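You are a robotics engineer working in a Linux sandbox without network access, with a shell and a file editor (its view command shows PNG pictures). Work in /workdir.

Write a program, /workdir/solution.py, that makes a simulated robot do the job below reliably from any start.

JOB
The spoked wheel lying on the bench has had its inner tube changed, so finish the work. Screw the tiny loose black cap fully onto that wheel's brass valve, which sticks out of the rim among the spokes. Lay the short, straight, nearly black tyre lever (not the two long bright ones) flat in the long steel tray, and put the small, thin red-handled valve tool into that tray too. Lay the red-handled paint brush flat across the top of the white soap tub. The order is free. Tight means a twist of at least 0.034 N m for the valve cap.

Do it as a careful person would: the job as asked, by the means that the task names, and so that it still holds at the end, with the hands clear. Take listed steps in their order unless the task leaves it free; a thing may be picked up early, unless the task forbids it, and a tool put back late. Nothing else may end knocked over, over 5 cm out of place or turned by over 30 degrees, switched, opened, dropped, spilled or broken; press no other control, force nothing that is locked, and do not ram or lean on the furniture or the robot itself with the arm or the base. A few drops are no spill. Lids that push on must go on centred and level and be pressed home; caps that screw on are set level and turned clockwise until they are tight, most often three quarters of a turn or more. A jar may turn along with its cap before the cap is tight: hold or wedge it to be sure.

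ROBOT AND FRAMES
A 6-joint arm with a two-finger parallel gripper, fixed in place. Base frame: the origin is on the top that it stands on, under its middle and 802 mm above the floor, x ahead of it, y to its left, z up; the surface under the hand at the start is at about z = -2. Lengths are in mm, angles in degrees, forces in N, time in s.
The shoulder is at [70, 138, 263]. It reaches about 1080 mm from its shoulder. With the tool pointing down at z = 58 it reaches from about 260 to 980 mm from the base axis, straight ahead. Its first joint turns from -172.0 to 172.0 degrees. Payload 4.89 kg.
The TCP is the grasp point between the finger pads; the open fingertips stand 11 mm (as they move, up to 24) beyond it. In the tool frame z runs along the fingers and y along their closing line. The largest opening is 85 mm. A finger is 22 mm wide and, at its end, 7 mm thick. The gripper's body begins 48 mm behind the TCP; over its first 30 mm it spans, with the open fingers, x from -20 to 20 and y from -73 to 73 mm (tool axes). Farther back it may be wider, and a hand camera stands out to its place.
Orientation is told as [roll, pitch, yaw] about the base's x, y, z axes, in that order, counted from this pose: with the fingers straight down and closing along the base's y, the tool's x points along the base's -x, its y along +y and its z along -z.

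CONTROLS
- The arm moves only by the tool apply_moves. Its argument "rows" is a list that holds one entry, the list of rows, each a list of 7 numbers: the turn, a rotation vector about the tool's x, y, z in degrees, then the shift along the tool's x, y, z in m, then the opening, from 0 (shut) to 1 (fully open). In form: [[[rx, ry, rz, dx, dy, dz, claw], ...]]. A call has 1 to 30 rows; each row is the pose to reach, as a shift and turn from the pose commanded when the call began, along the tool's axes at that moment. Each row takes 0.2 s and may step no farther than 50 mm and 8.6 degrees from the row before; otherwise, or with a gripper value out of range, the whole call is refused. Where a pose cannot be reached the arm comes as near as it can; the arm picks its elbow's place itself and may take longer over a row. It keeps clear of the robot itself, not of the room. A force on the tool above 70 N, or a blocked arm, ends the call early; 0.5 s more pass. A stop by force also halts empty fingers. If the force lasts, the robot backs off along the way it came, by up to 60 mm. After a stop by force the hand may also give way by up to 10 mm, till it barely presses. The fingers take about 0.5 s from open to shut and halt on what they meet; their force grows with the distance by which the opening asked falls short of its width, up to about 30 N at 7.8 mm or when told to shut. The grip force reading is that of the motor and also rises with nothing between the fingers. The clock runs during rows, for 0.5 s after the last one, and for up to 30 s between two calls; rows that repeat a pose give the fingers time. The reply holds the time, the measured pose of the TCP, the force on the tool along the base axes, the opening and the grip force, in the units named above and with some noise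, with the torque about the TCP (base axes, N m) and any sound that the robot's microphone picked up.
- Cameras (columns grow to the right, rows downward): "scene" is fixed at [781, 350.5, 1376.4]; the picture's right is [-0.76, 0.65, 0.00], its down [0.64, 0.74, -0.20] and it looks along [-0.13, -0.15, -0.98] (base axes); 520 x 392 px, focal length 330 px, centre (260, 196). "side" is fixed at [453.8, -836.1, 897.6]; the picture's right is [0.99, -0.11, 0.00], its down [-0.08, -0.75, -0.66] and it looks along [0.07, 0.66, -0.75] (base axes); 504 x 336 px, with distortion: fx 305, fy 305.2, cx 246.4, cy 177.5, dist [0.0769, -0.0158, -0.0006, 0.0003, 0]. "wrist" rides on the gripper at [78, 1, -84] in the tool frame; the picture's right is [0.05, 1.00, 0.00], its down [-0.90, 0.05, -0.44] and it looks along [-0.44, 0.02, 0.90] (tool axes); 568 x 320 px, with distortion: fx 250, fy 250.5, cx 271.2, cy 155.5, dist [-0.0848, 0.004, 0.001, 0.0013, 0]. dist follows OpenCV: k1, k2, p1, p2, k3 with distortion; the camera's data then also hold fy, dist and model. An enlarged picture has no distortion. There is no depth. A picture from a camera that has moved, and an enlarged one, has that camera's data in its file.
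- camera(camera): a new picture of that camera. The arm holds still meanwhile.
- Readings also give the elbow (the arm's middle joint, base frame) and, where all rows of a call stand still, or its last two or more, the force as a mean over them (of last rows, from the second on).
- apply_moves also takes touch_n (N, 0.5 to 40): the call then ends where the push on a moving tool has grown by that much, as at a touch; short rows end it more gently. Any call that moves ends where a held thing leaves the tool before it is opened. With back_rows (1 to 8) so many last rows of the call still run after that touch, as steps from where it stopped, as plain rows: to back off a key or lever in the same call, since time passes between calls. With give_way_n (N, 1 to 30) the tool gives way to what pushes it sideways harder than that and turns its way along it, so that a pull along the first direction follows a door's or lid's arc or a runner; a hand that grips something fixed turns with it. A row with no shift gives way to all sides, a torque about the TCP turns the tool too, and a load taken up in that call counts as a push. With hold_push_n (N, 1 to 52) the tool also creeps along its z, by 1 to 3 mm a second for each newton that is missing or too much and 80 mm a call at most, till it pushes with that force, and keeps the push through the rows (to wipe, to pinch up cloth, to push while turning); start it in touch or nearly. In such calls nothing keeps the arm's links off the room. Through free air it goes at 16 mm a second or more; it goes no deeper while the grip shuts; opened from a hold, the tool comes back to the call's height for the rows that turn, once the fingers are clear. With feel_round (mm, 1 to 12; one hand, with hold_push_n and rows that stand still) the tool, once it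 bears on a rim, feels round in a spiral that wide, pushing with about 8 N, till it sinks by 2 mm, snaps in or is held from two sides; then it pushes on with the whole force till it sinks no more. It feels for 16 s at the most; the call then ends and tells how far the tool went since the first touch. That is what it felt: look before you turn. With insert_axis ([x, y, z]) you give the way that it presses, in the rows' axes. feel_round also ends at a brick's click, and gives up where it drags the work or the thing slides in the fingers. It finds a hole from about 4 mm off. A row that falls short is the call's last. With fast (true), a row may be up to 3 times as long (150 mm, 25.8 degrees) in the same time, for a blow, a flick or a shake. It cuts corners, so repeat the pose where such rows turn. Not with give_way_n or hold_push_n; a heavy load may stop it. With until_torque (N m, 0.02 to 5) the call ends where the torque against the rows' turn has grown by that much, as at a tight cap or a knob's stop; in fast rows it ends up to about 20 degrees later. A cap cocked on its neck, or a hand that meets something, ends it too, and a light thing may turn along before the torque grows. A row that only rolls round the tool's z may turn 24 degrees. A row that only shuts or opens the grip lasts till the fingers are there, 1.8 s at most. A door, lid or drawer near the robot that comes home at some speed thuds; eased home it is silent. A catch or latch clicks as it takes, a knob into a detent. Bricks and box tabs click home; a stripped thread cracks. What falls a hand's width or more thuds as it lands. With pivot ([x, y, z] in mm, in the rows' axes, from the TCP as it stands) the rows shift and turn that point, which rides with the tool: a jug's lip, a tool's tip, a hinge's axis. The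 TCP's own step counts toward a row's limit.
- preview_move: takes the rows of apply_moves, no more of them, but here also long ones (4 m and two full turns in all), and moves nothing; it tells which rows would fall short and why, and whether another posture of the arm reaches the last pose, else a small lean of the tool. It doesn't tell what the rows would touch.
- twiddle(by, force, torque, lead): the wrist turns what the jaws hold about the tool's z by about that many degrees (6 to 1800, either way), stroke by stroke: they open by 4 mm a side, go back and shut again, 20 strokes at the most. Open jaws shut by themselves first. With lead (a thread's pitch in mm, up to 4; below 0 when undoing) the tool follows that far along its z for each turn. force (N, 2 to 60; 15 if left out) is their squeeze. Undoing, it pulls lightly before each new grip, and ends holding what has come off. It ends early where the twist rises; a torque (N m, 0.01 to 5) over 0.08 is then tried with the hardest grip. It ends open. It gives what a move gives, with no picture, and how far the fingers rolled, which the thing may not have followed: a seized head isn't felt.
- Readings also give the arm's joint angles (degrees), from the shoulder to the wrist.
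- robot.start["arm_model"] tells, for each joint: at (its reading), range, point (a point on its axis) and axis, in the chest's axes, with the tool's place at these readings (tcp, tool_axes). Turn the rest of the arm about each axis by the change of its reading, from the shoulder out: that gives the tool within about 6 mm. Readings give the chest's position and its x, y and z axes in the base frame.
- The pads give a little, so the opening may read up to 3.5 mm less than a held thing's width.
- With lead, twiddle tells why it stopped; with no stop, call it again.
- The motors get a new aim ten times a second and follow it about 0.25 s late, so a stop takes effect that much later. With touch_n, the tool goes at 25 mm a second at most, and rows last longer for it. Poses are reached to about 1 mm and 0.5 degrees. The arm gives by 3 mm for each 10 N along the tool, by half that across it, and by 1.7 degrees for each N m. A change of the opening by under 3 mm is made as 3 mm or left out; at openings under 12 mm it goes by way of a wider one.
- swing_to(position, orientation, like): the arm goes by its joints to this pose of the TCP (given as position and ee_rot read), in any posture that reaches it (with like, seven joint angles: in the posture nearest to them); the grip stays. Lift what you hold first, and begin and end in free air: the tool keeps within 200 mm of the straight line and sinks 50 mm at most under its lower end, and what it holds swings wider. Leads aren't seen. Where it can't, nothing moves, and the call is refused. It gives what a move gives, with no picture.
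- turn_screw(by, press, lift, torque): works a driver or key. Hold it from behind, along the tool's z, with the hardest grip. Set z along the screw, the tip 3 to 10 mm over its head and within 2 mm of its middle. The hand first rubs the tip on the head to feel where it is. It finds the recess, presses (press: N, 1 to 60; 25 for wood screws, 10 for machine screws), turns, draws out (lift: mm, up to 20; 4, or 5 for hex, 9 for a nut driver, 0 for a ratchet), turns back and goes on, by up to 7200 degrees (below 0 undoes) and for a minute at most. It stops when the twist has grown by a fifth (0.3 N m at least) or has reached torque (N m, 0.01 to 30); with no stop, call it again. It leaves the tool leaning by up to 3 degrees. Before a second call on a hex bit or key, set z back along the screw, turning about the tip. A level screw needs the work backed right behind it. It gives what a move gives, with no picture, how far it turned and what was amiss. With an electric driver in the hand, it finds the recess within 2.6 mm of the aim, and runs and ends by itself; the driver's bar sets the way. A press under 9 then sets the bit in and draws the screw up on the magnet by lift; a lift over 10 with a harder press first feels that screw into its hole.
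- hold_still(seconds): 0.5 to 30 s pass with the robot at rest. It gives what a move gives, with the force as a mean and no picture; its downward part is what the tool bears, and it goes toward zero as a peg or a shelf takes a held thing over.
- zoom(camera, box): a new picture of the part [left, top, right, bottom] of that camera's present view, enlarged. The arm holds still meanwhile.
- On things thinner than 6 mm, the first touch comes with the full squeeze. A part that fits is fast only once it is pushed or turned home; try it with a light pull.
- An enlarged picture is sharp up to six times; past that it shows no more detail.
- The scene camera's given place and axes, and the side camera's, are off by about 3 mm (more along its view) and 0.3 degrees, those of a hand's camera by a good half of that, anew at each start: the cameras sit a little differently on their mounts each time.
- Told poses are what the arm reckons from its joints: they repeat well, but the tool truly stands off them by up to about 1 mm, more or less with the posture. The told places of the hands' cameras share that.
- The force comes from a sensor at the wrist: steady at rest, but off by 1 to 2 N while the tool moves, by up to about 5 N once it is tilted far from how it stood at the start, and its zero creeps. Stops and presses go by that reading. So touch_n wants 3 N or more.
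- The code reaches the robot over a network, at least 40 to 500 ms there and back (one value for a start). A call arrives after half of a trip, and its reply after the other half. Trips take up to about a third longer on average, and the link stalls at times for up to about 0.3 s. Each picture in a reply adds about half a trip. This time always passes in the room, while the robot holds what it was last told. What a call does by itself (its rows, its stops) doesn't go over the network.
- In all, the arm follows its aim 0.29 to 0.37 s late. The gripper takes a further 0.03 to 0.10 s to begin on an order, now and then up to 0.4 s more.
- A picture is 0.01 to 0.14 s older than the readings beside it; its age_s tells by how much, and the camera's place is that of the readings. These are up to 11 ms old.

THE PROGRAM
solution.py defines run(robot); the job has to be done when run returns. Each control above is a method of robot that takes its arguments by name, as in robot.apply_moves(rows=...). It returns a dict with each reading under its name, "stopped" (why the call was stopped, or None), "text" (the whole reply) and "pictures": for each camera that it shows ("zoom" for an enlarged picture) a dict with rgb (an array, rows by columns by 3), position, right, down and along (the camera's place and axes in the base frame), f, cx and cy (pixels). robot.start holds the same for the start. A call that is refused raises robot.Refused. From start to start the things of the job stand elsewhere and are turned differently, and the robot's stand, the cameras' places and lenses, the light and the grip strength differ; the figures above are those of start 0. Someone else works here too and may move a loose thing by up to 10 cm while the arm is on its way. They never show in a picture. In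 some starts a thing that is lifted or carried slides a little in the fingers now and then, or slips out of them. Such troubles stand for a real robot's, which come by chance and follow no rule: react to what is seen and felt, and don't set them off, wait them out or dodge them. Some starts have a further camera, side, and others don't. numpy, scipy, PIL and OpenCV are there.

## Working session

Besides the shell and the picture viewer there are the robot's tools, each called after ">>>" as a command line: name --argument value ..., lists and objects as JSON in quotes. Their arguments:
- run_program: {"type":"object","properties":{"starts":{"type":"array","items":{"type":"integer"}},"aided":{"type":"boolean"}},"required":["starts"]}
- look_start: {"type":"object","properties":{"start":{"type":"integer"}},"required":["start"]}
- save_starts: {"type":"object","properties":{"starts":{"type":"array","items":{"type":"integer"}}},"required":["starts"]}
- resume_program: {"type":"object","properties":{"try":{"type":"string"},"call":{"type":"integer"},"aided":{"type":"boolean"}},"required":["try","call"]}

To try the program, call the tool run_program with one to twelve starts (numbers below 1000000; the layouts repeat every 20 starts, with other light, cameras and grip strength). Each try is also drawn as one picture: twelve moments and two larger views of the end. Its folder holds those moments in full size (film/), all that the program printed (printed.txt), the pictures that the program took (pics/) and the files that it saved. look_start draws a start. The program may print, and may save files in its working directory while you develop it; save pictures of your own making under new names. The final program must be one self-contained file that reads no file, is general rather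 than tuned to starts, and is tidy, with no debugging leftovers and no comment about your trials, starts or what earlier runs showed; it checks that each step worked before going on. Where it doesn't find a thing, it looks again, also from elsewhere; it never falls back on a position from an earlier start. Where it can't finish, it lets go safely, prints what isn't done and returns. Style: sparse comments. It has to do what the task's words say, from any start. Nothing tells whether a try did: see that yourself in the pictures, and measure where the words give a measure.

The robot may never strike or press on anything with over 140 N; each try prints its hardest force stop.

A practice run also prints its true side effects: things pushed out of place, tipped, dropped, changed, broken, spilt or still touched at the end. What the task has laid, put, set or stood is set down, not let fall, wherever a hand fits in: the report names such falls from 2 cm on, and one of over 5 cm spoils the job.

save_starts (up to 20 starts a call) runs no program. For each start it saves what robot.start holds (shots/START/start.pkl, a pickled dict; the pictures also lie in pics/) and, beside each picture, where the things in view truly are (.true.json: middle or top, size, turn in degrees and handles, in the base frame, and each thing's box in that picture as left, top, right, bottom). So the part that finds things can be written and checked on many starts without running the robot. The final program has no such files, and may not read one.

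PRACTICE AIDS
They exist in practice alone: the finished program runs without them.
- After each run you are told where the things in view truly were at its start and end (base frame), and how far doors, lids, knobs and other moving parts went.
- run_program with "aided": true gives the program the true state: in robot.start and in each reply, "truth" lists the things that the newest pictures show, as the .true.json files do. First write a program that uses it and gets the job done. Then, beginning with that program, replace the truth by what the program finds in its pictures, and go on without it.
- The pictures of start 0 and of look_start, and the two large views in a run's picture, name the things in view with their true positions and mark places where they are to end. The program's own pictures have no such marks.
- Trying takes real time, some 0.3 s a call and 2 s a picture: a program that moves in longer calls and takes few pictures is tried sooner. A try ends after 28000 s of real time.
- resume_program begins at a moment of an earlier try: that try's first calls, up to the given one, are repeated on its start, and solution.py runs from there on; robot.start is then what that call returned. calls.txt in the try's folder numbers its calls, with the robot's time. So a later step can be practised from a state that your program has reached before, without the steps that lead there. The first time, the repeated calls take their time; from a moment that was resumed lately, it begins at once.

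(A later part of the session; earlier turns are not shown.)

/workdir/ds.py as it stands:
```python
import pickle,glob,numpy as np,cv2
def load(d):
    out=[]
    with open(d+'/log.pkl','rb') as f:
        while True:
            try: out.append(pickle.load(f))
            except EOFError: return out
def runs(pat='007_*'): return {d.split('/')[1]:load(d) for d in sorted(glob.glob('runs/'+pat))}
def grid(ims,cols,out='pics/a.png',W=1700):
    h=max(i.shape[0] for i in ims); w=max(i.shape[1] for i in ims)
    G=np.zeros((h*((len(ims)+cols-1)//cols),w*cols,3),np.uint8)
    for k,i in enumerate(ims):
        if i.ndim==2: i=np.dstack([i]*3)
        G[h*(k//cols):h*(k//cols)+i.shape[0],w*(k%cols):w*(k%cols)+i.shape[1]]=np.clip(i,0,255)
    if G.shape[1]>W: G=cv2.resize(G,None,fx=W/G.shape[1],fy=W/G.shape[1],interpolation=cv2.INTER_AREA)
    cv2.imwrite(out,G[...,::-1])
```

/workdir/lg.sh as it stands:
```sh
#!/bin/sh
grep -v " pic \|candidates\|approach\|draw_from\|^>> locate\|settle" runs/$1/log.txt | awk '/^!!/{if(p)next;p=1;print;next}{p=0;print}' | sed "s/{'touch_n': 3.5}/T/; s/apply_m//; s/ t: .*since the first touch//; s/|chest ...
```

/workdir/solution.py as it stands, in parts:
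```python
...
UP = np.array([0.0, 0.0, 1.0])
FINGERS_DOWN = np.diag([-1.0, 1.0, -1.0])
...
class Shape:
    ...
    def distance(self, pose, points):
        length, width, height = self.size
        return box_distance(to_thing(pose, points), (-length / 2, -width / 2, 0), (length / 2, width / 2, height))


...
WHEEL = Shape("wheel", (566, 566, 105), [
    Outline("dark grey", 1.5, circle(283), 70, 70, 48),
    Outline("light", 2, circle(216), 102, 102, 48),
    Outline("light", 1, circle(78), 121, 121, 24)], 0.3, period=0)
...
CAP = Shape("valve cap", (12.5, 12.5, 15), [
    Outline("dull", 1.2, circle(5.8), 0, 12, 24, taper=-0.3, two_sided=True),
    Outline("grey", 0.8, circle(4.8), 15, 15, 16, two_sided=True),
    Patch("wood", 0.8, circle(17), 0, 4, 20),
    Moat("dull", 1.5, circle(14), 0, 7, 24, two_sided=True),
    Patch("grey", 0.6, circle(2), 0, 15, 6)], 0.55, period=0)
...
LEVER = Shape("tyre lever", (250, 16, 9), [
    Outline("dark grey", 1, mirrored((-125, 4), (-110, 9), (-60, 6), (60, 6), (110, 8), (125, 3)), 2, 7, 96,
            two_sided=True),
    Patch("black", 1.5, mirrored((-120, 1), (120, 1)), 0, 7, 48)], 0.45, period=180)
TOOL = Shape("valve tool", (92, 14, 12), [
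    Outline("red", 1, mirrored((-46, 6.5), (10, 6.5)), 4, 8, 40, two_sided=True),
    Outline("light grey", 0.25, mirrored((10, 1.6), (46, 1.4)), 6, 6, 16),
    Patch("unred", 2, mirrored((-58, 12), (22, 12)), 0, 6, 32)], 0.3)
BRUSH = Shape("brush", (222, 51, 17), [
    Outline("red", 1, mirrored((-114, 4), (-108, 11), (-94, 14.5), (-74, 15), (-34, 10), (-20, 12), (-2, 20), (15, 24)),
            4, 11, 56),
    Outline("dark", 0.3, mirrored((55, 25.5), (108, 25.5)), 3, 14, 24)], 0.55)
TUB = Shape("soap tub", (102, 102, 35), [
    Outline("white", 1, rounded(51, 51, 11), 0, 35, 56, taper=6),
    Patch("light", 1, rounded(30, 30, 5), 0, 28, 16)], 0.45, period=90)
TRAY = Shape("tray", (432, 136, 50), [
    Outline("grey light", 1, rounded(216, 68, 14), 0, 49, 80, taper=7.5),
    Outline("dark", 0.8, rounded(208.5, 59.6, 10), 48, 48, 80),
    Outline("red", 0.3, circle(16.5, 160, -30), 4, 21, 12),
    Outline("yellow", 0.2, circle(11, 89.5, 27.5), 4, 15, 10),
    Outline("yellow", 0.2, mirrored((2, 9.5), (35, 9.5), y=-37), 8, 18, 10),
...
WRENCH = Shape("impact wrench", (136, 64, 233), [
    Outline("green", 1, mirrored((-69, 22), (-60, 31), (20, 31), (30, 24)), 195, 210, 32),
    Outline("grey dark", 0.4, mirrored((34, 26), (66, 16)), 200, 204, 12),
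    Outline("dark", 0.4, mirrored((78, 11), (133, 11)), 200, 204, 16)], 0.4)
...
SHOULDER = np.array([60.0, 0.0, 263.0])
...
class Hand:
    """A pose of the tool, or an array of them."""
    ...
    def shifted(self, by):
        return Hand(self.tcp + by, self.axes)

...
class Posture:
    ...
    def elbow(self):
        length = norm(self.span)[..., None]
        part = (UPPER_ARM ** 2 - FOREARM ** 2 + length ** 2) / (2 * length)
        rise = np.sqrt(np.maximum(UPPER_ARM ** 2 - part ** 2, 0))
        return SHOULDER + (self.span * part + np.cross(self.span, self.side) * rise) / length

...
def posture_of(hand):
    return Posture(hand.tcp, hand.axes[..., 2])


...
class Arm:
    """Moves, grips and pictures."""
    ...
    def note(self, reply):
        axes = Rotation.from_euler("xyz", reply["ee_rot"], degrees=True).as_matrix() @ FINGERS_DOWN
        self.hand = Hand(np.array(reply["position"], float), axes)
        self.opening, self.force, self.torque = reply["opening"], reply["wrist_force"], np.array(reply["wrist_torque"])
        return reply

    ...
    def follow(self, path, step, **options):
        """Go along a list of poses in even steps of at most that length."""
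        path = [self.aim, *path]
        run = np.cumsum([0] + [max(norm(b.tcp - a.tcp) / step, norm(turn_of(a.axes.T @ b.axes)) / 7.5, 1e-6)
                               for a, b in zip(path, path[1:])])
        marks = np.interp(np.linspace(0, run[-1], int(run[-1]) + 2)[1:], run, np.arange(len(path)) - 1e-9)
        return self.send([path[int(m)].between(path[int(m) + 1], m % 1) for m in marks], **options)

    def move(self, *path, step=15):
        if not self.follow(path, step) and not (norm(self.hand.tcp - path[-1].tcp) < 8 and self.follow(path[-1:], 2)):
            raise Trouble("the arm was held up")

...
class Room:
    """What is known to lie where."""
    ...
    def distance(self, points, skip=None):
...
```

```bash
cd /workdir && for s in 115 63 73; do echo == $s; ./lg.sh 021_start$s | awk '/look_again/{p=1} /release/{p=0} p' | grep -v look_again | sed 's/STOP row//; s/: touch//'; done; echo; ./lg.sh 021_start63 | awk '/plan_grip/{p=1} /grasp \(/{p=0} p' | grep -E "plan_grip|^ #[0-9]+ [0-9]+ T|!!" | sed 's/STOP row//; s/: touch//'; grep -E "fit brush2|END" runs/021_start63/log.txt | uniq | head -7
```

```text
== 115
 #58 18 [236.6, 317.1, 127.4] [0.0, -0.1, 81.1] F [0.0, -0.5, -0.3] T [0.06, 0.02, 0.01] o 50.7 
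 #59 14 T [237.0, 318.5, 59.8] [0.0, -0.1, 81.1] F [0.1, 0.4, 0.0] T [-0.06, 0.0, 0.0] o 50.7 
 #60 22 T [237.3, 318.8, 57.1] [0.0, -0.2, 80.6] F [0.4, 0.0, 0.1] T [0.05, 0.06, 0.02] o 50.7  6 
 #61 20 T [237.5, 318.9, 56.6] [0.0, -0.6, 80.6] F [0.3, -0.3, -0.1] T [0.07, 0.02, 0.01] o 50.7  3 
 lower (H[237. 318.3 47.7] z[ 0 0 -100]) -> 8.90
 #62 5 [237.2, 318.1, 126.5] [0.0, 0.2, 80.6] F [0.2, -0.2, -0.6] T [-0.01, 0.02, 0.0] o 50.7 
 allow_for_sag ([241.5 346.1 26.5 260.7 0. ], 8.90) -> None
 #63 8 [236.2, 315.7, 127.9] [0.2, -6.3, 80.8] F [-0.2, -0.4, -0.4] T [0.03, -0.05, 0.0] o 50.7 
 #64 14 T [236.6, 316.2, 60.0] [-0.1, -6.5, 80.9] F [0.8, -0.3, -0.6] T [0.01, 0.12, 0.02] o 50.7 
 #65 22 T [237.1, 316.2, 48.3] [-0.1, -6.9, 80.9] F [0.2, -0.8, -0.1] T [0.13, 0.02, 0.0] o 50.7  13 
 #66 13 T [237.2, 317.2, 49.1] [-0.1, -6.4, 80.9] F [0.0, 0.3, 0.4] T [0.15, -0.06, -0.02] o 50.7  3 
 lower (H[236.7 316.7 47.6] z[ 2 11 -99]) -> 1.50
 #67 3 [237.2, 317.1, 49.0] [-0.1, -6.4, 80.9] F [-0.1, 0.0, -0.5] T [0.01, -0.01, 0.0] o 59.7 
 #68 5 [236.6, 316.4, 68.9] [-0.1, -6.5, 80.9] F [-0.6, -0.4, 0.3] T [0.05, -0.12, -0.03] o 59.7 
 #69 5 [236.5, 316.6, 128.8] [-0.1, -6.5, 80.9] F [0.2, 0.2, -0.2] T [-0.03, 0.02, -0.01] o 59.7 
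 #70 3 [236.5, 316.6, 128.8] [-0.1, -6.4, 80.9] F [0.3, 0.3, -0.4] T [-0.04, 0.06, 0.0] o 85.2 
== 63
 #73 11 [327.0, 192.3, 127.3] [-0.1, 22.5, -9.9] F [-0.4, -0.2, 0.1] T [-0.01, -0.1, -0.02] o 51.2 
 #74 14 T [327.3, 192.6, 59.8] [-0.1, 22.5, -10.0] F [-0.1, -0.1, 0.5] T [-0.04, -0.08, -0.02] o 50.8 
 #75 22 T [327.0, 192.7, 52.5] [-0.1, 22.7, -9.9] F [-0.3, -0.1, 1.3] T [-0.02, 0.06, -0.01] o 50.8  9 
 #76 16 T [327.0, 192.6, 52.2] [-0.1, 22.9, -10.0] F [-0.5, 0.2, 1.0] T [-0.07, -0.11, -0.02] o 50.8  3 
 lower (H[326.9 193. 48. ] z[-38 7 -92]) -> 4.24
 #77 3 [326.9, 192.6, 52.2] [0.2, 22.3, -9.8] F [-0.4, 0.0, 0.6] T [-0.05, -0.08, -0.04] o 59.6 
 #78 6 [327.0, 192.3, 72.4] [0.2, 22.3, -9.8] F [-0.4, -0.4, 0.1] T [0.03, -0.06, -0.06] o 59.6 
 #79 5 [326.3, 192.2, 132.6] [0.2, 22.2, -9.8] F [-0.9, 0.5, 0.4] T [-0.1, -0.12, -0.01] o 59.6 
 #80 3 [326.3, 192.2, 132.4] [0.2, 22.3, -9.8] F [-0.7, 0.3, 0.2] T [-0.07, -0.09, -0.02] o 85.2 
== 73
 #54 10 [386.7, 307.2, 129.5] [0.0, 0.1, -54.6] F [0.4, -0.2, 0.0] T [0.02, 0.08, -0.01] o 50.8 
 #55 14 T [386.6, 307.6, 61.2] [-0.1, 0.1, -54.7] F [0.4, -0.6, -0.4] T [0.09, 0.08, -0.01] o 50.8 
 #56 22 T [387.2, 307.2, 59.9] [-0.1, -0.4, -54.8] F [0.0, -0.4, -0.2] T [0.02, -0.05, 0.01] o 50.8  5 
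 #57 21 T [387.5, 307.1, 60.3] [-0.1, -0.1, -54.8] F [1.0, -0.8, 1.0] T [-0.02, -0.01, 0.02] o 50.8  3 
 lower (H[386.6 307.4 49. ] z[ 0 0 -100]) -> 11.28
 #58 5 [386.9, 307.2, 130.1] [-0.1, 0.1, -54.8] F [1.1, -0.3, -1.6] T [0.05, 0.17, -0.01] o 50.8 
 allow_for_sag ([402.7 284.9 30.2 125.5 0. ], 11.28) -> None
 #59 5 [385.3, 309.2, 129.2] [0.1, -8.1, -54.4] F [0.2, -0.6, -0.6] T [0.08, 0.05, 0.01] o 50.8 
 #60 14 T [385.6, 308.9, 60.4] [0.1, -8.1, -54.4] F [0.2, 0.0, -0.8] T [0.0, 0.05, -0.01] o 50.8 
 #61 22 T [385.6, 309.0, 59.9] [0.1, -8.0, -54.4] F [0.8, 0.2, 0.4] T [0.0, 0.12, -0.01] o 50.8  3 
 lower (H[385.4 309.1 48.9] z[ 8 -12 -99]) -> 11.04
 #62 3 [385.6, 309.0, 59.9] [0.1, -8.0, -54.4] F [0.2, -0.3, 0.1] T [0.03, 0.02, 0.0] o 59.5 
 #63 6 [385.3, 309.0, 80.4] [0.1, -8.0, -54.4] F [0.1, -0.7, -1.2] T [0.07, 0.0, -0.01] o 59.5 
 #64 4 [385.2, 308.8, 140.2] [0.1, -8.0, -54.4] F [0.1, -0.6, -0.8] T [0.06, 0.02, 0.01] o 59.5 
 #65 3 [385.3, 308.8, 140.2] [0.1, -8.0, -54.4] F [0.6, -0.6, -0.8] T [0.05, 0.09, 0.0] o 85.2 

 plan_grip (brush, ()) -> (H[31.8 0. 24.5] z[-38 0 -92], 50)
 #47 12 T [899.3, 503.2, 36.7] [0.0, 22.5, -175.0] F [-0.1, -0.3, 0.4] T [0.02, -0.01, 0.02] o 62.0  11 
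 #48 7 T [902.3, 503.6, 24.9] [-0.1, 22.5, -175.0] F [-0.2, -0.6, 1.6] T [0.07, -0.01, 0.02] o 62.0 
 #49 16 T [909.7, 506.1, 35.4] [-0.2, 23.1, -175.0] F [-0.3, 0.0, 0.3] T [0.01, -0.02, 0.02] o 62.0  13: the arm was blocked (upper arm on something outside) 
!! grasp the fingers did not get down beside the brush
 plan_grip (brush, (H[31.8 0. 24.5] z[-38 0 -92])) -> (H[31.8 0. 24.5] z[-38 0 -92], 50)
 #65 12 T [901.3, 502.0, 27.5] [0.2, 26.0, -174.7] F [-0.3, -0.6, 0.5] T [0.09, -0.03, 0.05] o 62.0 
 #66 11 T [906.6, 502.7, 15.6] [0.2, 26.0, -174.7] F [-0.2, -0.4, 1.1] T [0.05, 0.02, 0.02] o 62.0 
  fit brush2 -> (0.77, [939.2 505.6  -8.2 185.8  -1. ])
  fit brush2 -> (0.77, [938.9 506.5  -8.  184.9  -0.6])
  fit brush2 -> (0.77, [939.  506.8  -8.9 185.1   0. ])
  fit brush2 -> (0.80, [938.6 505.8  -4.4 185.3  -3.5])
  fit brush2 -> (0.80, [938.6 505.7  -4.2 185.3  -3.5])
  fit brush2 -> (0.84, [295.5 198.2  25.1 350.6   0.9])
END cpu 10 calls [84, 31] valve [ 600.3 -267.9  101.6] bench -8.9 [ 2.  -1.   1.3  0.1  0.1 -0. ]
```

```bash
cd /workdir && cat > v19.py <<'E'
from t0 import *
S={s.name:s for s in (WHEEL,CAP,LEVER,TOOL,BRUSH,TUB,TRAY,WRENCH)}
e=[l for l in load('runs/021_start63') if 'still_there' in l['stack']][0]; room=Room(); room.poses.update({S[k]:p for k,p in e['poses'].items()}); print(room.poses[WRENCH])
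for t,r in (([902.3,503.6,24.9],[0,22.5,-175]),([906,504,15],[0,22.5,-175]),([906.6,502.7,15.6],[.2,26,-174.7]),([906.6,502.7,15.6],[.2,30,-174.7])):
    P=posture_of(Hand(np.array(t,float),Rotation.from_euler('xyz',r,degrees=True).as_matrix()@FINGERS_DOWN)); el=P.elbow()
    pts=np.array([SHOULDER+s*(el-SHOULDER)+P.side*y for s,y in ((1,70),(1,140),(.8,140),(.6,140))])
    print(P.slack,pts[1],room.distance(pts)-60)
E
python v19.py; cat src/[a-z]_*.py > solution.py; cat >> solution.py <<'E'
def run(robot):
    arm = Arm.__new__(Arm); arm.robot = robot; arm.note(robot.start); arm.aim = arm.hand; arm.asked = 0; arm.held = None
    def tell(tag):
        r = robot.camera(camera='wrist'); T = r['truth']; T = T['things'] if isinstance(T, dict) and 'things' in T else T
        h = robot.hold_still(seconds=1.0)
        print(tag, h['position'][2], h['wrist_force'][2], h['wrist_torque'], [(t['name'][-4:], t['centre'], t['foot_top_z']) for t in T if t['name'] in ('soap brush',) + (('tyre soap tub',) if tag == 'a' else ())])
    tell('a')
    for k in range(4):
        arm.follow([arm.aim.shifted(UP * -2.5)], 1); tell('d')
    arm.move(arm.aim.shifted(UP * 50)); tell('up')
    robot.hold_still(seconds=10); tell('wait')
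E
```

```text
[381.8 355.1  -8.9  65.5   0. ]
13.651353566814805 [382.5 303.9 325.3] [57.1 32.  38.2 87.2]
9.615366078300212 [384.6 304.2 310.5] [45.6 17.8 27.4 81.2]
18.49570248402074 [381.8 304.7 324.5] [55.8 31.1 37.7 87.1]
27.338860024773453 [378.8 306.  333.1] [61.7 39.2 44.3 91.3]
```

>>> resume_program --try "021_start73" --call 57 --aided true

```text
start 73: the program ran to its end; ended at 155 s after 23 calls; force stops 0; side effects: soap brush is still touched; picture: runs/022_start73/film.png
truly, at the start (base frame, mm): worn tyre lever middle [627.0, -39.0, 110.0], turned 39.0 degrees; steel tray top [1042.0, 58.0, -1.0], turned -151.0 degrees; rear wheel middle [470.0, -165.0, 70.0], turned 39.0 degrees; red valve tool middle [821.0, -228.0, 1.0], turned -115.0 degrees; long steel tray middle [1042.0, 58.0, 20.0], turned -151.0 degrees; soap brush middle [769.0, 240.0, 4.0], turned -117.0 degrees; tyre soap tub middle [400.0, 292.0, 13.0], turned -54.0 degrees; cordless impact wrench middle [528.0, 355.0, 139.0], turned 75.0 degrees; impact socket middle [555.0, 452.0, 198.0], turned to -0.0 degrees (shut 0.0, open 360.0); battery pack middle [526.0, 345.0, 22.0], turned 75.0 degrees; third length of the rear tyre bead middle [449.0, 66.0, 93.0], turned to -0.0 degrees (shut 0.0, open 85.0); second length of the rear tyre bead middle [540.0, 57.0, 93.0], turned to -0.0 degrees (shut 0.0, open 85.0); fourth length of the rear tyre bead middle [362.0, 41.0, 93.0], turned to -0.0 degrees (shut 0.0, open 85.0); first length of the rear tyre bead middle [619.0, 13.0, 93.0], turned to -0.0 degrees (shut 0.0, open 85.0); battery pack middle [674.0, 538.0, 68.0], turned 39.0 degrees; battery charger middle [690.0, 519.0, 18.0], turned 39.0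 degrees
truly, at the end (base frame, mm): worn tyre lever middle [627.0, -39.0, 110.0], turned 39.0 degrees; steel tray top [1042.0, 58.0, -1.0], turned -151.0 degrees; rear wheel middle [470.0, -165.0, 70.0], turned 39.0 degrees; red valve tool middle [821.0, -228.0, 1.0], turned -115.0 degrees; long steel tray middle [1042.0, 58.0, 20.0], turned -151.0 degrees; soap brush middle [404.0, 285.0, 87.0], turned 126.0 degrees; tyre soap tub middle [400.0, 292.0, 13.0], turned -54.0 degrees; cordless impact wrench middle [528.0, 355.0, 139.0], turned 75.0 degrees; battery pack middle [526.0, 345.0, 22.0], turned 75.0 degrees; impact socket middle [555.0, 452.0, 198.0], turned to -0.0 degrees (shut 0.0, open 360.0); third length of the rear tyre bead middle [449.0, 66.0, 93.0], turned to -0.0 degrees (shut 0.0, open 85.0); fourth length of the rear tyre bead middle [362.0, 41.0, 93.0], turned to -0.0 degrees (shut 0.0, open 85.0); second length of the rear tyre bead middle [540.0, 57.0, 93.0], turned to -0.0 degrees (shut 0.0, open 85.0); fifth length of the rear tyre bead middle [292.0, -16.0, 93.0], turned to -0.0 degrees (shut 0.0, open 85.0); battery pack middle [674.0, 538.0, 68.0], turned 39.0 degrees; first length of the rear tyre bead middle [619.0, 13.0, 93.0], turned to -0.0 degrees (shut 0.0, open 85.0)
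truly, parts that move: impact socket turns from 0 (shut) to 360 (open) degrees: -0 at the start, -0 to -0 on the way, -0 at the end; third length of the rear tyre bead turns from 0 (shut) to 85 (open) degrees: -0 at the start, -0 to -0 on the way, -0 at the end; second length of the rear tyre bead turns from 0 (shut) to 85 (open) degrees: -0 at the start, -0 to -0 on the way, -0 at the end; fourth length of the rear tyre bead turns from 0 (shut) to 85 (open) degrees: -0 at the start, -0 to -0 on the way, -0 at the end; first length of the rear tyre bead turns from 0 (shut) to 85 (open) degrees: -0 at the start, -0 to -0 on the way, -0 at the end; ninth length of the rear tyre bead turns from 0 (shut) to 85 (open) degrees: -0 at the start, -0 to -0 on the way, -0 at the end; eighth length of the rear tyre bead turns from 0 (shut) to 85 (open) degrees: -0 at the start, -0 to -0 on the way, -0 at the end; tenth length of the rear tyre bead turns from 0 (shut) to 85 (open) degrees: -0 at the start, -0 to -0 on the way, -0 at the end
a 60.5 0.7 [-0.03, 0.01, 0.01] [('rush', [403.0, 285.0, 39.0], [25.0, 53.0]), (' tub', [400.0, 292.0, 13.0], [-5.0, 30.0])]
d 59.8 4.3 [-0.26, -0.14, -0.04] [('rush', [403.0, 285.0, 39.0], [26.0, 52.0])]
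d 58.7 7.6 [-0.38, -0.33, 0.01] [('rush', [404.0, 285.0, 38.0], [27.0, 49.0])]
d 57.7 12.5 [0.01, 0.33, -0.02] [('rush', [404.0, 285.0, 38.0], [28.0, 47.0])]
d 57.2 15.6 [-0.4, -0.24, -0.04] [('rush', [404.0, 286.0, 38.0], [28.0, 47.0])]
up 106.0 -1.7 [0.08, 0.06, -0.01] [('rush', [404.0, 285.0, 87.0], [77.0, 96.0])]
wait 106.0 -1.4 [0.04, 0.04, 0.0] [('rush', [404.0, 285.0, 87.0], [77.0, 96.0])]
```

```bash
cd /workdir && cp final_v1.py solution.py && cat mk.sh mki.sh && wc src/*.py && cat src/a_head.py src/d_arm.py
```

```text
#!/bin/sh
cat src/[a-z]_*.py > solution.py
[ "$1" = final ] || cat dev.py >> solution.py
python -c "import ast;ast.parse(open('solution.py').read())"
#!/bin/sh
cat src/[a-z]_*.py inj.py > solution.py; echo "PLAN = $1" >> solution.py; cat dev.py >> solution.py
  106   384  3035 src/a_head.py
   87   597  4608 src/b_view.py
  198  1436 10960 src/c_shape.py
  262  1377 11801 src/d_arm.py
  275  2053 15786 src/e_room.py
  546  2777 26074 src/f_job.py
 1474  8624 72264 total
"""Finish a tube change: cap onto the valve, lever and valve tool into the tray, brush onto the tub.

Lengths are in mm and angles in degrees. The pose of a thing is [x, y, z of its underside, yaw, slope].
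"""
import itertools
from contextlib import suppress
from dataclasses import dataclass

import cv2
import numpy as np
from scipy import ndimage, sparse
from scipy.optimize import least_squares
from scipy.spatial.transform import Rotation

UP = np.array([0.0, 0.0, 1.0])
FINGERS_DOWN = np.diag([-1.0, 1.0, -1.0])


class Trouble(Exception):
    """A step did not work out; it may be tried again."""


class OutOfReach(Trouble):
    """The arm has no safe way to a pose."""


class Slipped(Trouble):
    def __init__(self, shape):
        super().__init__(f"the {shape.name} slipped out of the fingers")
        self.shape = shape


# ---------------------------------------------------------------- geometry

def norm(v):
    return np.linalg.norm(v, axis=-1)


def unit(v):
    return v / np.maximum(norm(v), 1e-9)[..., None]


def wrap(angle, period=360):
    return (angle + period / 2) % period - period / 2


def heading(angle):
    a = np.radians(angle)
    return np.stack([np.cos(a), np.sin(a), 0 * a], -1)


def bearing(v):
    return np.degrees(np.arctan2(v[..., 1], v[..., 0]))


def turn(vector):
    return Rotation.from_rotvec(vector, degrees=True).as_matrix()


def turn_of(matrix):
    return Rotation.from_matrix(matrix).as_rotvec(degrees=True)


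def axes_of(pose):
    """Columns: along the thing, to its left, and up from it."""
    pose = np.asarray(pose, float)
    ahead, slope = heading(pose[..., 3]), np.radians(pose[..., 4])[..., None]
    return np.stack([ahead * np.cos(slope) + UP * np.sin(slope), heading(pose[..., 3] + 90),
                     UP * np.cos(slope) - ahead * np.sin(slope)], -1)


def to_base(pose, points):
    return pose[:3] + np.asarray(points, float) @ axes_of(pose).T


def to_thing(pose, points):
    return (points - pose[:3]) @ axes_of(pose)


def pose_at(point, yaw=0.0, slope=0.0):
    return np.array([*point, yaw, slope], float)


def crossing(origins, directions):
    """The point nearest to all the rays, and the widest miss."""
    across = [np.eye(3) - np.outer(d, d) for d in unit(np.array(directions))]
    point = np.linalg.lstsq(sum(across), sum(m @ o for m, o in zip(across, origins)), rcond=None)[0]
    return point, max(norm(m @ (point - o)) for m, o in zip(across, origins))


def at_height(eye, points, height):
    """Where the lines of sight to the points pass that height."""
    return eye + (points - eye) * (eye[2] - height) / (eye[2] - points[..., 2:])


def box_distance(points, low, high):
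    out = np.maximum(np.subtract(low, points), np.subtract(points, high))
    return norm(np.maximum(out, 0)) + np.minimum(out.max(-1), 0)


def rod_distance(points, a, b, radius):
    a, way = np.asarray(a, float), np.subtract(b, a)
    along = np.clip((points - a) @ way / (way @ way), 0, 1)
    return norm(points - a - along[..., None] * way) - radius


# ---------------------------------------------------------------- the robot

SHOULDER = np.array([60.0, 0.0, 263.0])
MAST = np.array([-75.0, -185.0, 0.0])
UPPER_ARM, FOREARM, WRIST_OFFSET, WRIST_LINK, HAND_LENGTH = 425.0, 392.0, 134.0, 100.0, 242.0
WIDEST = 85.0


def tip_length(opening):
    """How far the fingertips stand beyond the TCP."""
    return np.sqrt(57 ** 2 - (opening / 2 - 6.5) ** 2) - 33


def finger_balls(opening):
    half, tip = opening / 2, tip_length(opening)
    return np.array([(x * a, y * b, z, radius) for x, y, z, radius in (
        (7.5, half + 3.5, tip - 3.5, 3.5), (4, half + 7, tip - 12, 7), (4, half + 7, tip - 27, 7),
        (4, half + 18, tip - 54, 14)) for a in (-1, 1) for b in (-1, 1)])


def jaw_balls(opening):
    """The space between the fingers, above a flat thing that they hold."""
    return np.array([(0, y * opening, tip_length(opening) - z, 5) for y in (-0.25, 0, 0.25) for z in (22, 34)])


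def hand_balls(opening):
    links = [(0, side * y, z, radius) for side in (-1, 1)
             for y, z, radius in ((36 + opening / 4, -55, 18), (52 + opening / 20, -75, 20), (20, -72, 26))]
    camera_and_body = [(76, -18, -104, 32), (76, 18, -104, 32), (-38, 0, -100, 30), (0, 0, -115, 48), (0, 0, -160, 48),
                       (0, 0, -210, 52), (0, 0, -265, 56)]
    return np.vstack([finger_balls(opening), links, camera_and_body])


@dataclass
class Hand:
    """A pose of the tool, or an array of them."""
    tcp: np.ndarray
    axes: np.ndarray

    def __getitem__(self, index):
        return Hand(self.tcp[index], self.axes[index])

    def shifted(self, by):
        return Hand(self.tcp + by, self.axes)

    def back(self, length):
        return self.shifted(-length * self.axes[..., 2])

    def turned(self, pivot, vector):
        return Hand(pivot + turn(vector) @ (self.tcp - pivot), turn(vector) @ self.axes)

    def on(self, pose):
        """From the frame of a thing at that pose into the base frame."""
        axes = axes_of(pose)
        return Hand(pose[..., :3] + (axes @ self.tcp[..., None])[..., 0], axes @ self.axes)

    def carry(self, points):
        return self.tcp[..., None, :] + points @ np.swapaxes(self.axes, -1, -2)

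    def local(self, points):
        return (points - self.tcp[..., None, :]) @ self.axes

    def between(self, other, share):
        return Hand(self.tcp + share * (other.tcp - self.tcp), self.axes @ turn(share * turn_of(self.axes.T @ other.axes)))


class Posture:
    """How the arm stands, elbow up, when the tool's z points that way from the TCP."""

    def __init__(self, tcp, along):
        self.tcp, self.along = tcp, along
        wrist = tcp - HAND_LENGTH * along - SHOULDER
        radius = norm(wrist[..., :2])
        self.side = heading(bearing(wrist) + 90 - np.degrees(np.arcsin(WRIST_OFFSET / np.maximum(radius, WRIST_OFFSET))))
        self.ahead = unit(np.cross(along, self.side))
        self.span = wrist - WRIST_LINK * self.ahead - WRIST_OFFSET * self.side
        from_mast = [norm((self.elbow() + self.side * y - MAST)[..., :2]) - 108 for y in (0, 70, 140)]
        self.slack = np.min([UPPER_ARM + FOREARM - 6 - norm(self.span), norm(self.span) - 162, radius - 190, *from_mast], 0)

    def roll(self, axes):
        """The angle of the last joint."""
        return np.degrees(np.arctan2((np.cross(axes[..., 0], self.ahead) * self.along).sum(-1),
                                     -(axes[..., 0] * self.ahead).sum(-1)))

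    def hand(self, roll):
        angle = np.radians(roll)[..., None]
        x = -(self.ahead * np.cos(angle) + np.cross(self.along, self.ahead) * np.sin(angle))
        return Hand(self.tcp, np.stack([x, np.cross(self.along, x), self.along], -1))

    def elbow(self):
        length = norm(self.span)[..., None]
        part = (UPPER_ARM ** 2 - FOREARM ** 2 + length ** 2) / (2 * length)
        rise = np.sqrt(np.maximum(UPPER_ARM ** 2 - part ** 2, 0))
        return SHOULDER + (self.span * part + np.cross(self.span, self.side) * rise) / length

    def forearm(self):
        """Points along the forearm and the wrist."""
        elbow, end = self.elbow(), SHOULDER + self.span
        return np.stack([elbow + share * (end - elbow) for share in np.linspace(0, 1, 6)]
                        + [end + self.side * y for y in (75, 150)], -2)


def posture_of(hand):
    return Posture(hand.tcp, hand.axes[..., 2])


def roll_of(hand):
    return posture_of(hand).roll(hand.axes)


def strain(hand):
    """A cost that grows toward the ends of the arm's reach and is endless beyond them."""
    posture = posture_of(hand)
    roll = np.abs(posture.roll(hand.axes))
    return np.where((posture.slack > 0) & (roll < 168),
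                    (np.maximum(35 - posture.slack, 0) / 15) ** 2 + roll / 150 + np.maximum(roll - 150, 0) / 8, np.inf)


class Arm:
    """Moves, grips and pictures."""

    def __init__(self, robot):
        self.robot = robot
        self.note(robot.start)
        self.aim = self.hand
        self.asked = min(self.opening, WIDEST)
        self.lens = View(robot.start["pictures"]["wrist"])
        self.lens.eye, self.lens.axes = self.hand.local(self.lens.eye)[0], self.lens.axes @ self.hand.axes
        self.lens_error = np.zeros(6)
        self.held, self.grip, self.held_width = None, None, 0.0

    def note(self, reply):
        axes = Rotation.from_euler("xyz", reply["ee_rot"], degrees=True).as_matrix() @ FINGERS_DOWN
        self.hand = Hand(np.array(reply["position"], float), axes)
        self.opening, self.force, self.torque = reply["opening"], reply["wrist_force"], np.array(reply["wrist_torque"])
        return reply

    def call(self, control, **arguments):
        try:
            return getattr(self.robot, control)(**arguments)
        except self.robot.Refused as refusal:
            raise Trouble(f"{control} was refused: {refusal}") from refusal

    def rows(self, hands, **options):
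        """Run through the poses, a row each; tells whether the call ran to its end."""
        rows = [[*turn_of(self.aim.axes.T @ h.axes), *self.aim.local(h.tcp)[0] / 1000, self.asked / WIDEST] for h in hands]
        stopped = self.note(self.call("apply_moves", rows=[np.array(rows).tolist()], **options))["stopped"]
        if self.held and ("left the tool" in str(stopped) or self.opening < min(self.held_width - 5, 6)):
            shape, self.held, self.aim = self.held, None, self.hand
            raise Slipped(shape)
        return not stopped

    def is_at(self, hand):
        return norm(self.hand.tcp - hand.tcp) < 3 and norm(turn_of(self.hand.axes.T @ hand.axes)) < 2

    def send(self, hands, **options):
        """Run through any number of poses; tells whether the last was reached."""
        for first in range(0, len(hands), 30):
            part = hands[first:first + 30]
            free = self.rows(part, **options)
            if free and not self.is_at(part[-1]):
                self.rows([self.aim] * 2)
            there = free and self.is_at(part[-1])
            self.aim = part[-1].between(self.hand, 0.3 if there else 1.0)
            if not there:
                return False
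        return True

    def follow(self, path, step, **options):
        """Go along a list of poses in even steps of at most that length."""
        path = [self.aim, *path]
        run = np.cumsum([0] + [max(norm(b.tcp - a.tcp) / step, norm(turn_of(a.axes.T @ b.axes)) / 7.5, 1e-6)
                               for a, b in zip(path, path[1:])])
        marks = np.interp(np.linspace(0, run[-1], int(run[-1]) + 2)[1:], run, np.arange(len(path)) - 1e-9)
        return self.send([path[int(m)].between(path[int(m) + 1], m % 1) for m in marks], **options)

    def move(self, *path, step=15):
        if not self.follow(path, step) and not (norm(self.hand.tcp - path[-1].tcp) < 8 and self.follow(path[-1:], 2)):
            raise Trouble("the arm was held up")

    def touches(self, goal, step):
        """Creep toward the goal; tells whether something was met on the way."""
        return not self.follow([goal], step, touch_n=3.5)

    def is_blocked(self, goal, step):
        """Creep toward the goal for as long as what is met yields to a light push."""
        for _ in range(12):
            before = self.hand.tcp
            if not self.touches(goal, step):
                return False
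            if (self.hand.tcp - before) @ unit(goal.tcp - before) < 1.2:
                break
            step = min(step, 2)
        return True

    def set_opening(self, opening):
        if opening != self.asked:
            self.asked = float(np.clip(opening, 0, WIDEST))
            self.rows([self.aim] * 3)

    def twist(self, angle, torque, lead):
        """Turn what is between the fingers; gives how far they rolled."""
        reply = self.note(self.call("twiddle", by=angle, force=20, torque=torque, lead=lead))
        self.aim, self.asked = self.hand, self.opening
        return abs(reply["fingers rolled"])

    def hold(self, shape, grip):
        self.held, self.grip, self.held_width = shape, grip, self.opening

    def let_go(self, play):
        self.held = None
        self.set_opening(self.opening + play)

    def balls(self):
        balls = hand_balls(max(self.opening, self.asked))
        if self.held:
            load = self.held.balls()
            balls = np.vstack([balls, np.c_[self.grip.local(load[:, :3]), load[:, 3]]])
        return balls

    def hide_hand(self, view, hand):
        """Blank the fingers, and what they hold, in a picture of the wrist camera."""
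        half, tip = self.opening / 2, tip_length(self.opening)
        view.hidden[:] = 0
        view.hide(hand.carry(np.array(list(itertools.product((-22, 22), (-75, 75), (-60, -46))))))
        for side, (x, outer, z) in itertools.product((-1, 1), ((14, 17, tip + 3), (17, 36, tip - 38))):
            box = itertools.product((-x, x), (side * (half - 2), side * (half + outer)), (-50, z))
            view.hide(hand.carry(np.array(list(box))))
        if self.held:
            for ball in self.held.balls():
                cube = ball[:3] + np.array(list(itertools.product((-1, 1), repeat=3))) * (
                    ball[3] + [self.held.size[0] / 14 + 2, self.held.size[1] / 5, 2])
                view.hide(hand.carry(self.grip.local(cube)))

    def look(self, point=None, width=0):
        """A picture from the wrist; with a point, one enlarged to that width around it."""
        if point is None:
            picture = self.call("camera", camera="wrist")["pictures"]["wrist"]
        else:
            local, size = self.hand.local(point)[0], self.lens.size
            half = size * np.clip(width / self.lens.grain(local) / size[0], 1 / 6, 0.9) / 2
            middle = np.clip(self.lens.pixels(local), half, size - half)
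            picture = self.call("zoom", camera="wrist", box=[int(v) for v in (*(middle - half), *(middle + half))])
            picture = picture["pictures"]["zoom"]
        return self.corrected(View(picture))

    def corrected(self, view):
        view.eye = view.eye + self.hand.axes @ self.lens_error[:3]
        view.axes = view.axes @ turn(self.hand.axes @ self.lens_error[3:]).T
        self.hide_hand(view, self.hand)
        return view

    def overview(self, camera, times):
        """A camera's whole view, that many times as sharp."""
        whole = self.call("camera", camera=camera)["pictures"][camera]
        height, width = whole["rgb"].shape[:2]
        wide, high = width // times + 3, height // times + 2
        boxes = [[int(left), int(top), int(left) + wide, int(top) + high]
                 for top in np.linspace(0, height - high, times) for left in np.linspace(0, width - wide, times)]
        return stitch(whole, [self.call("zoom", camera=camera, box=box)["pictures"]["zoom"] for box in boxes], times)
```

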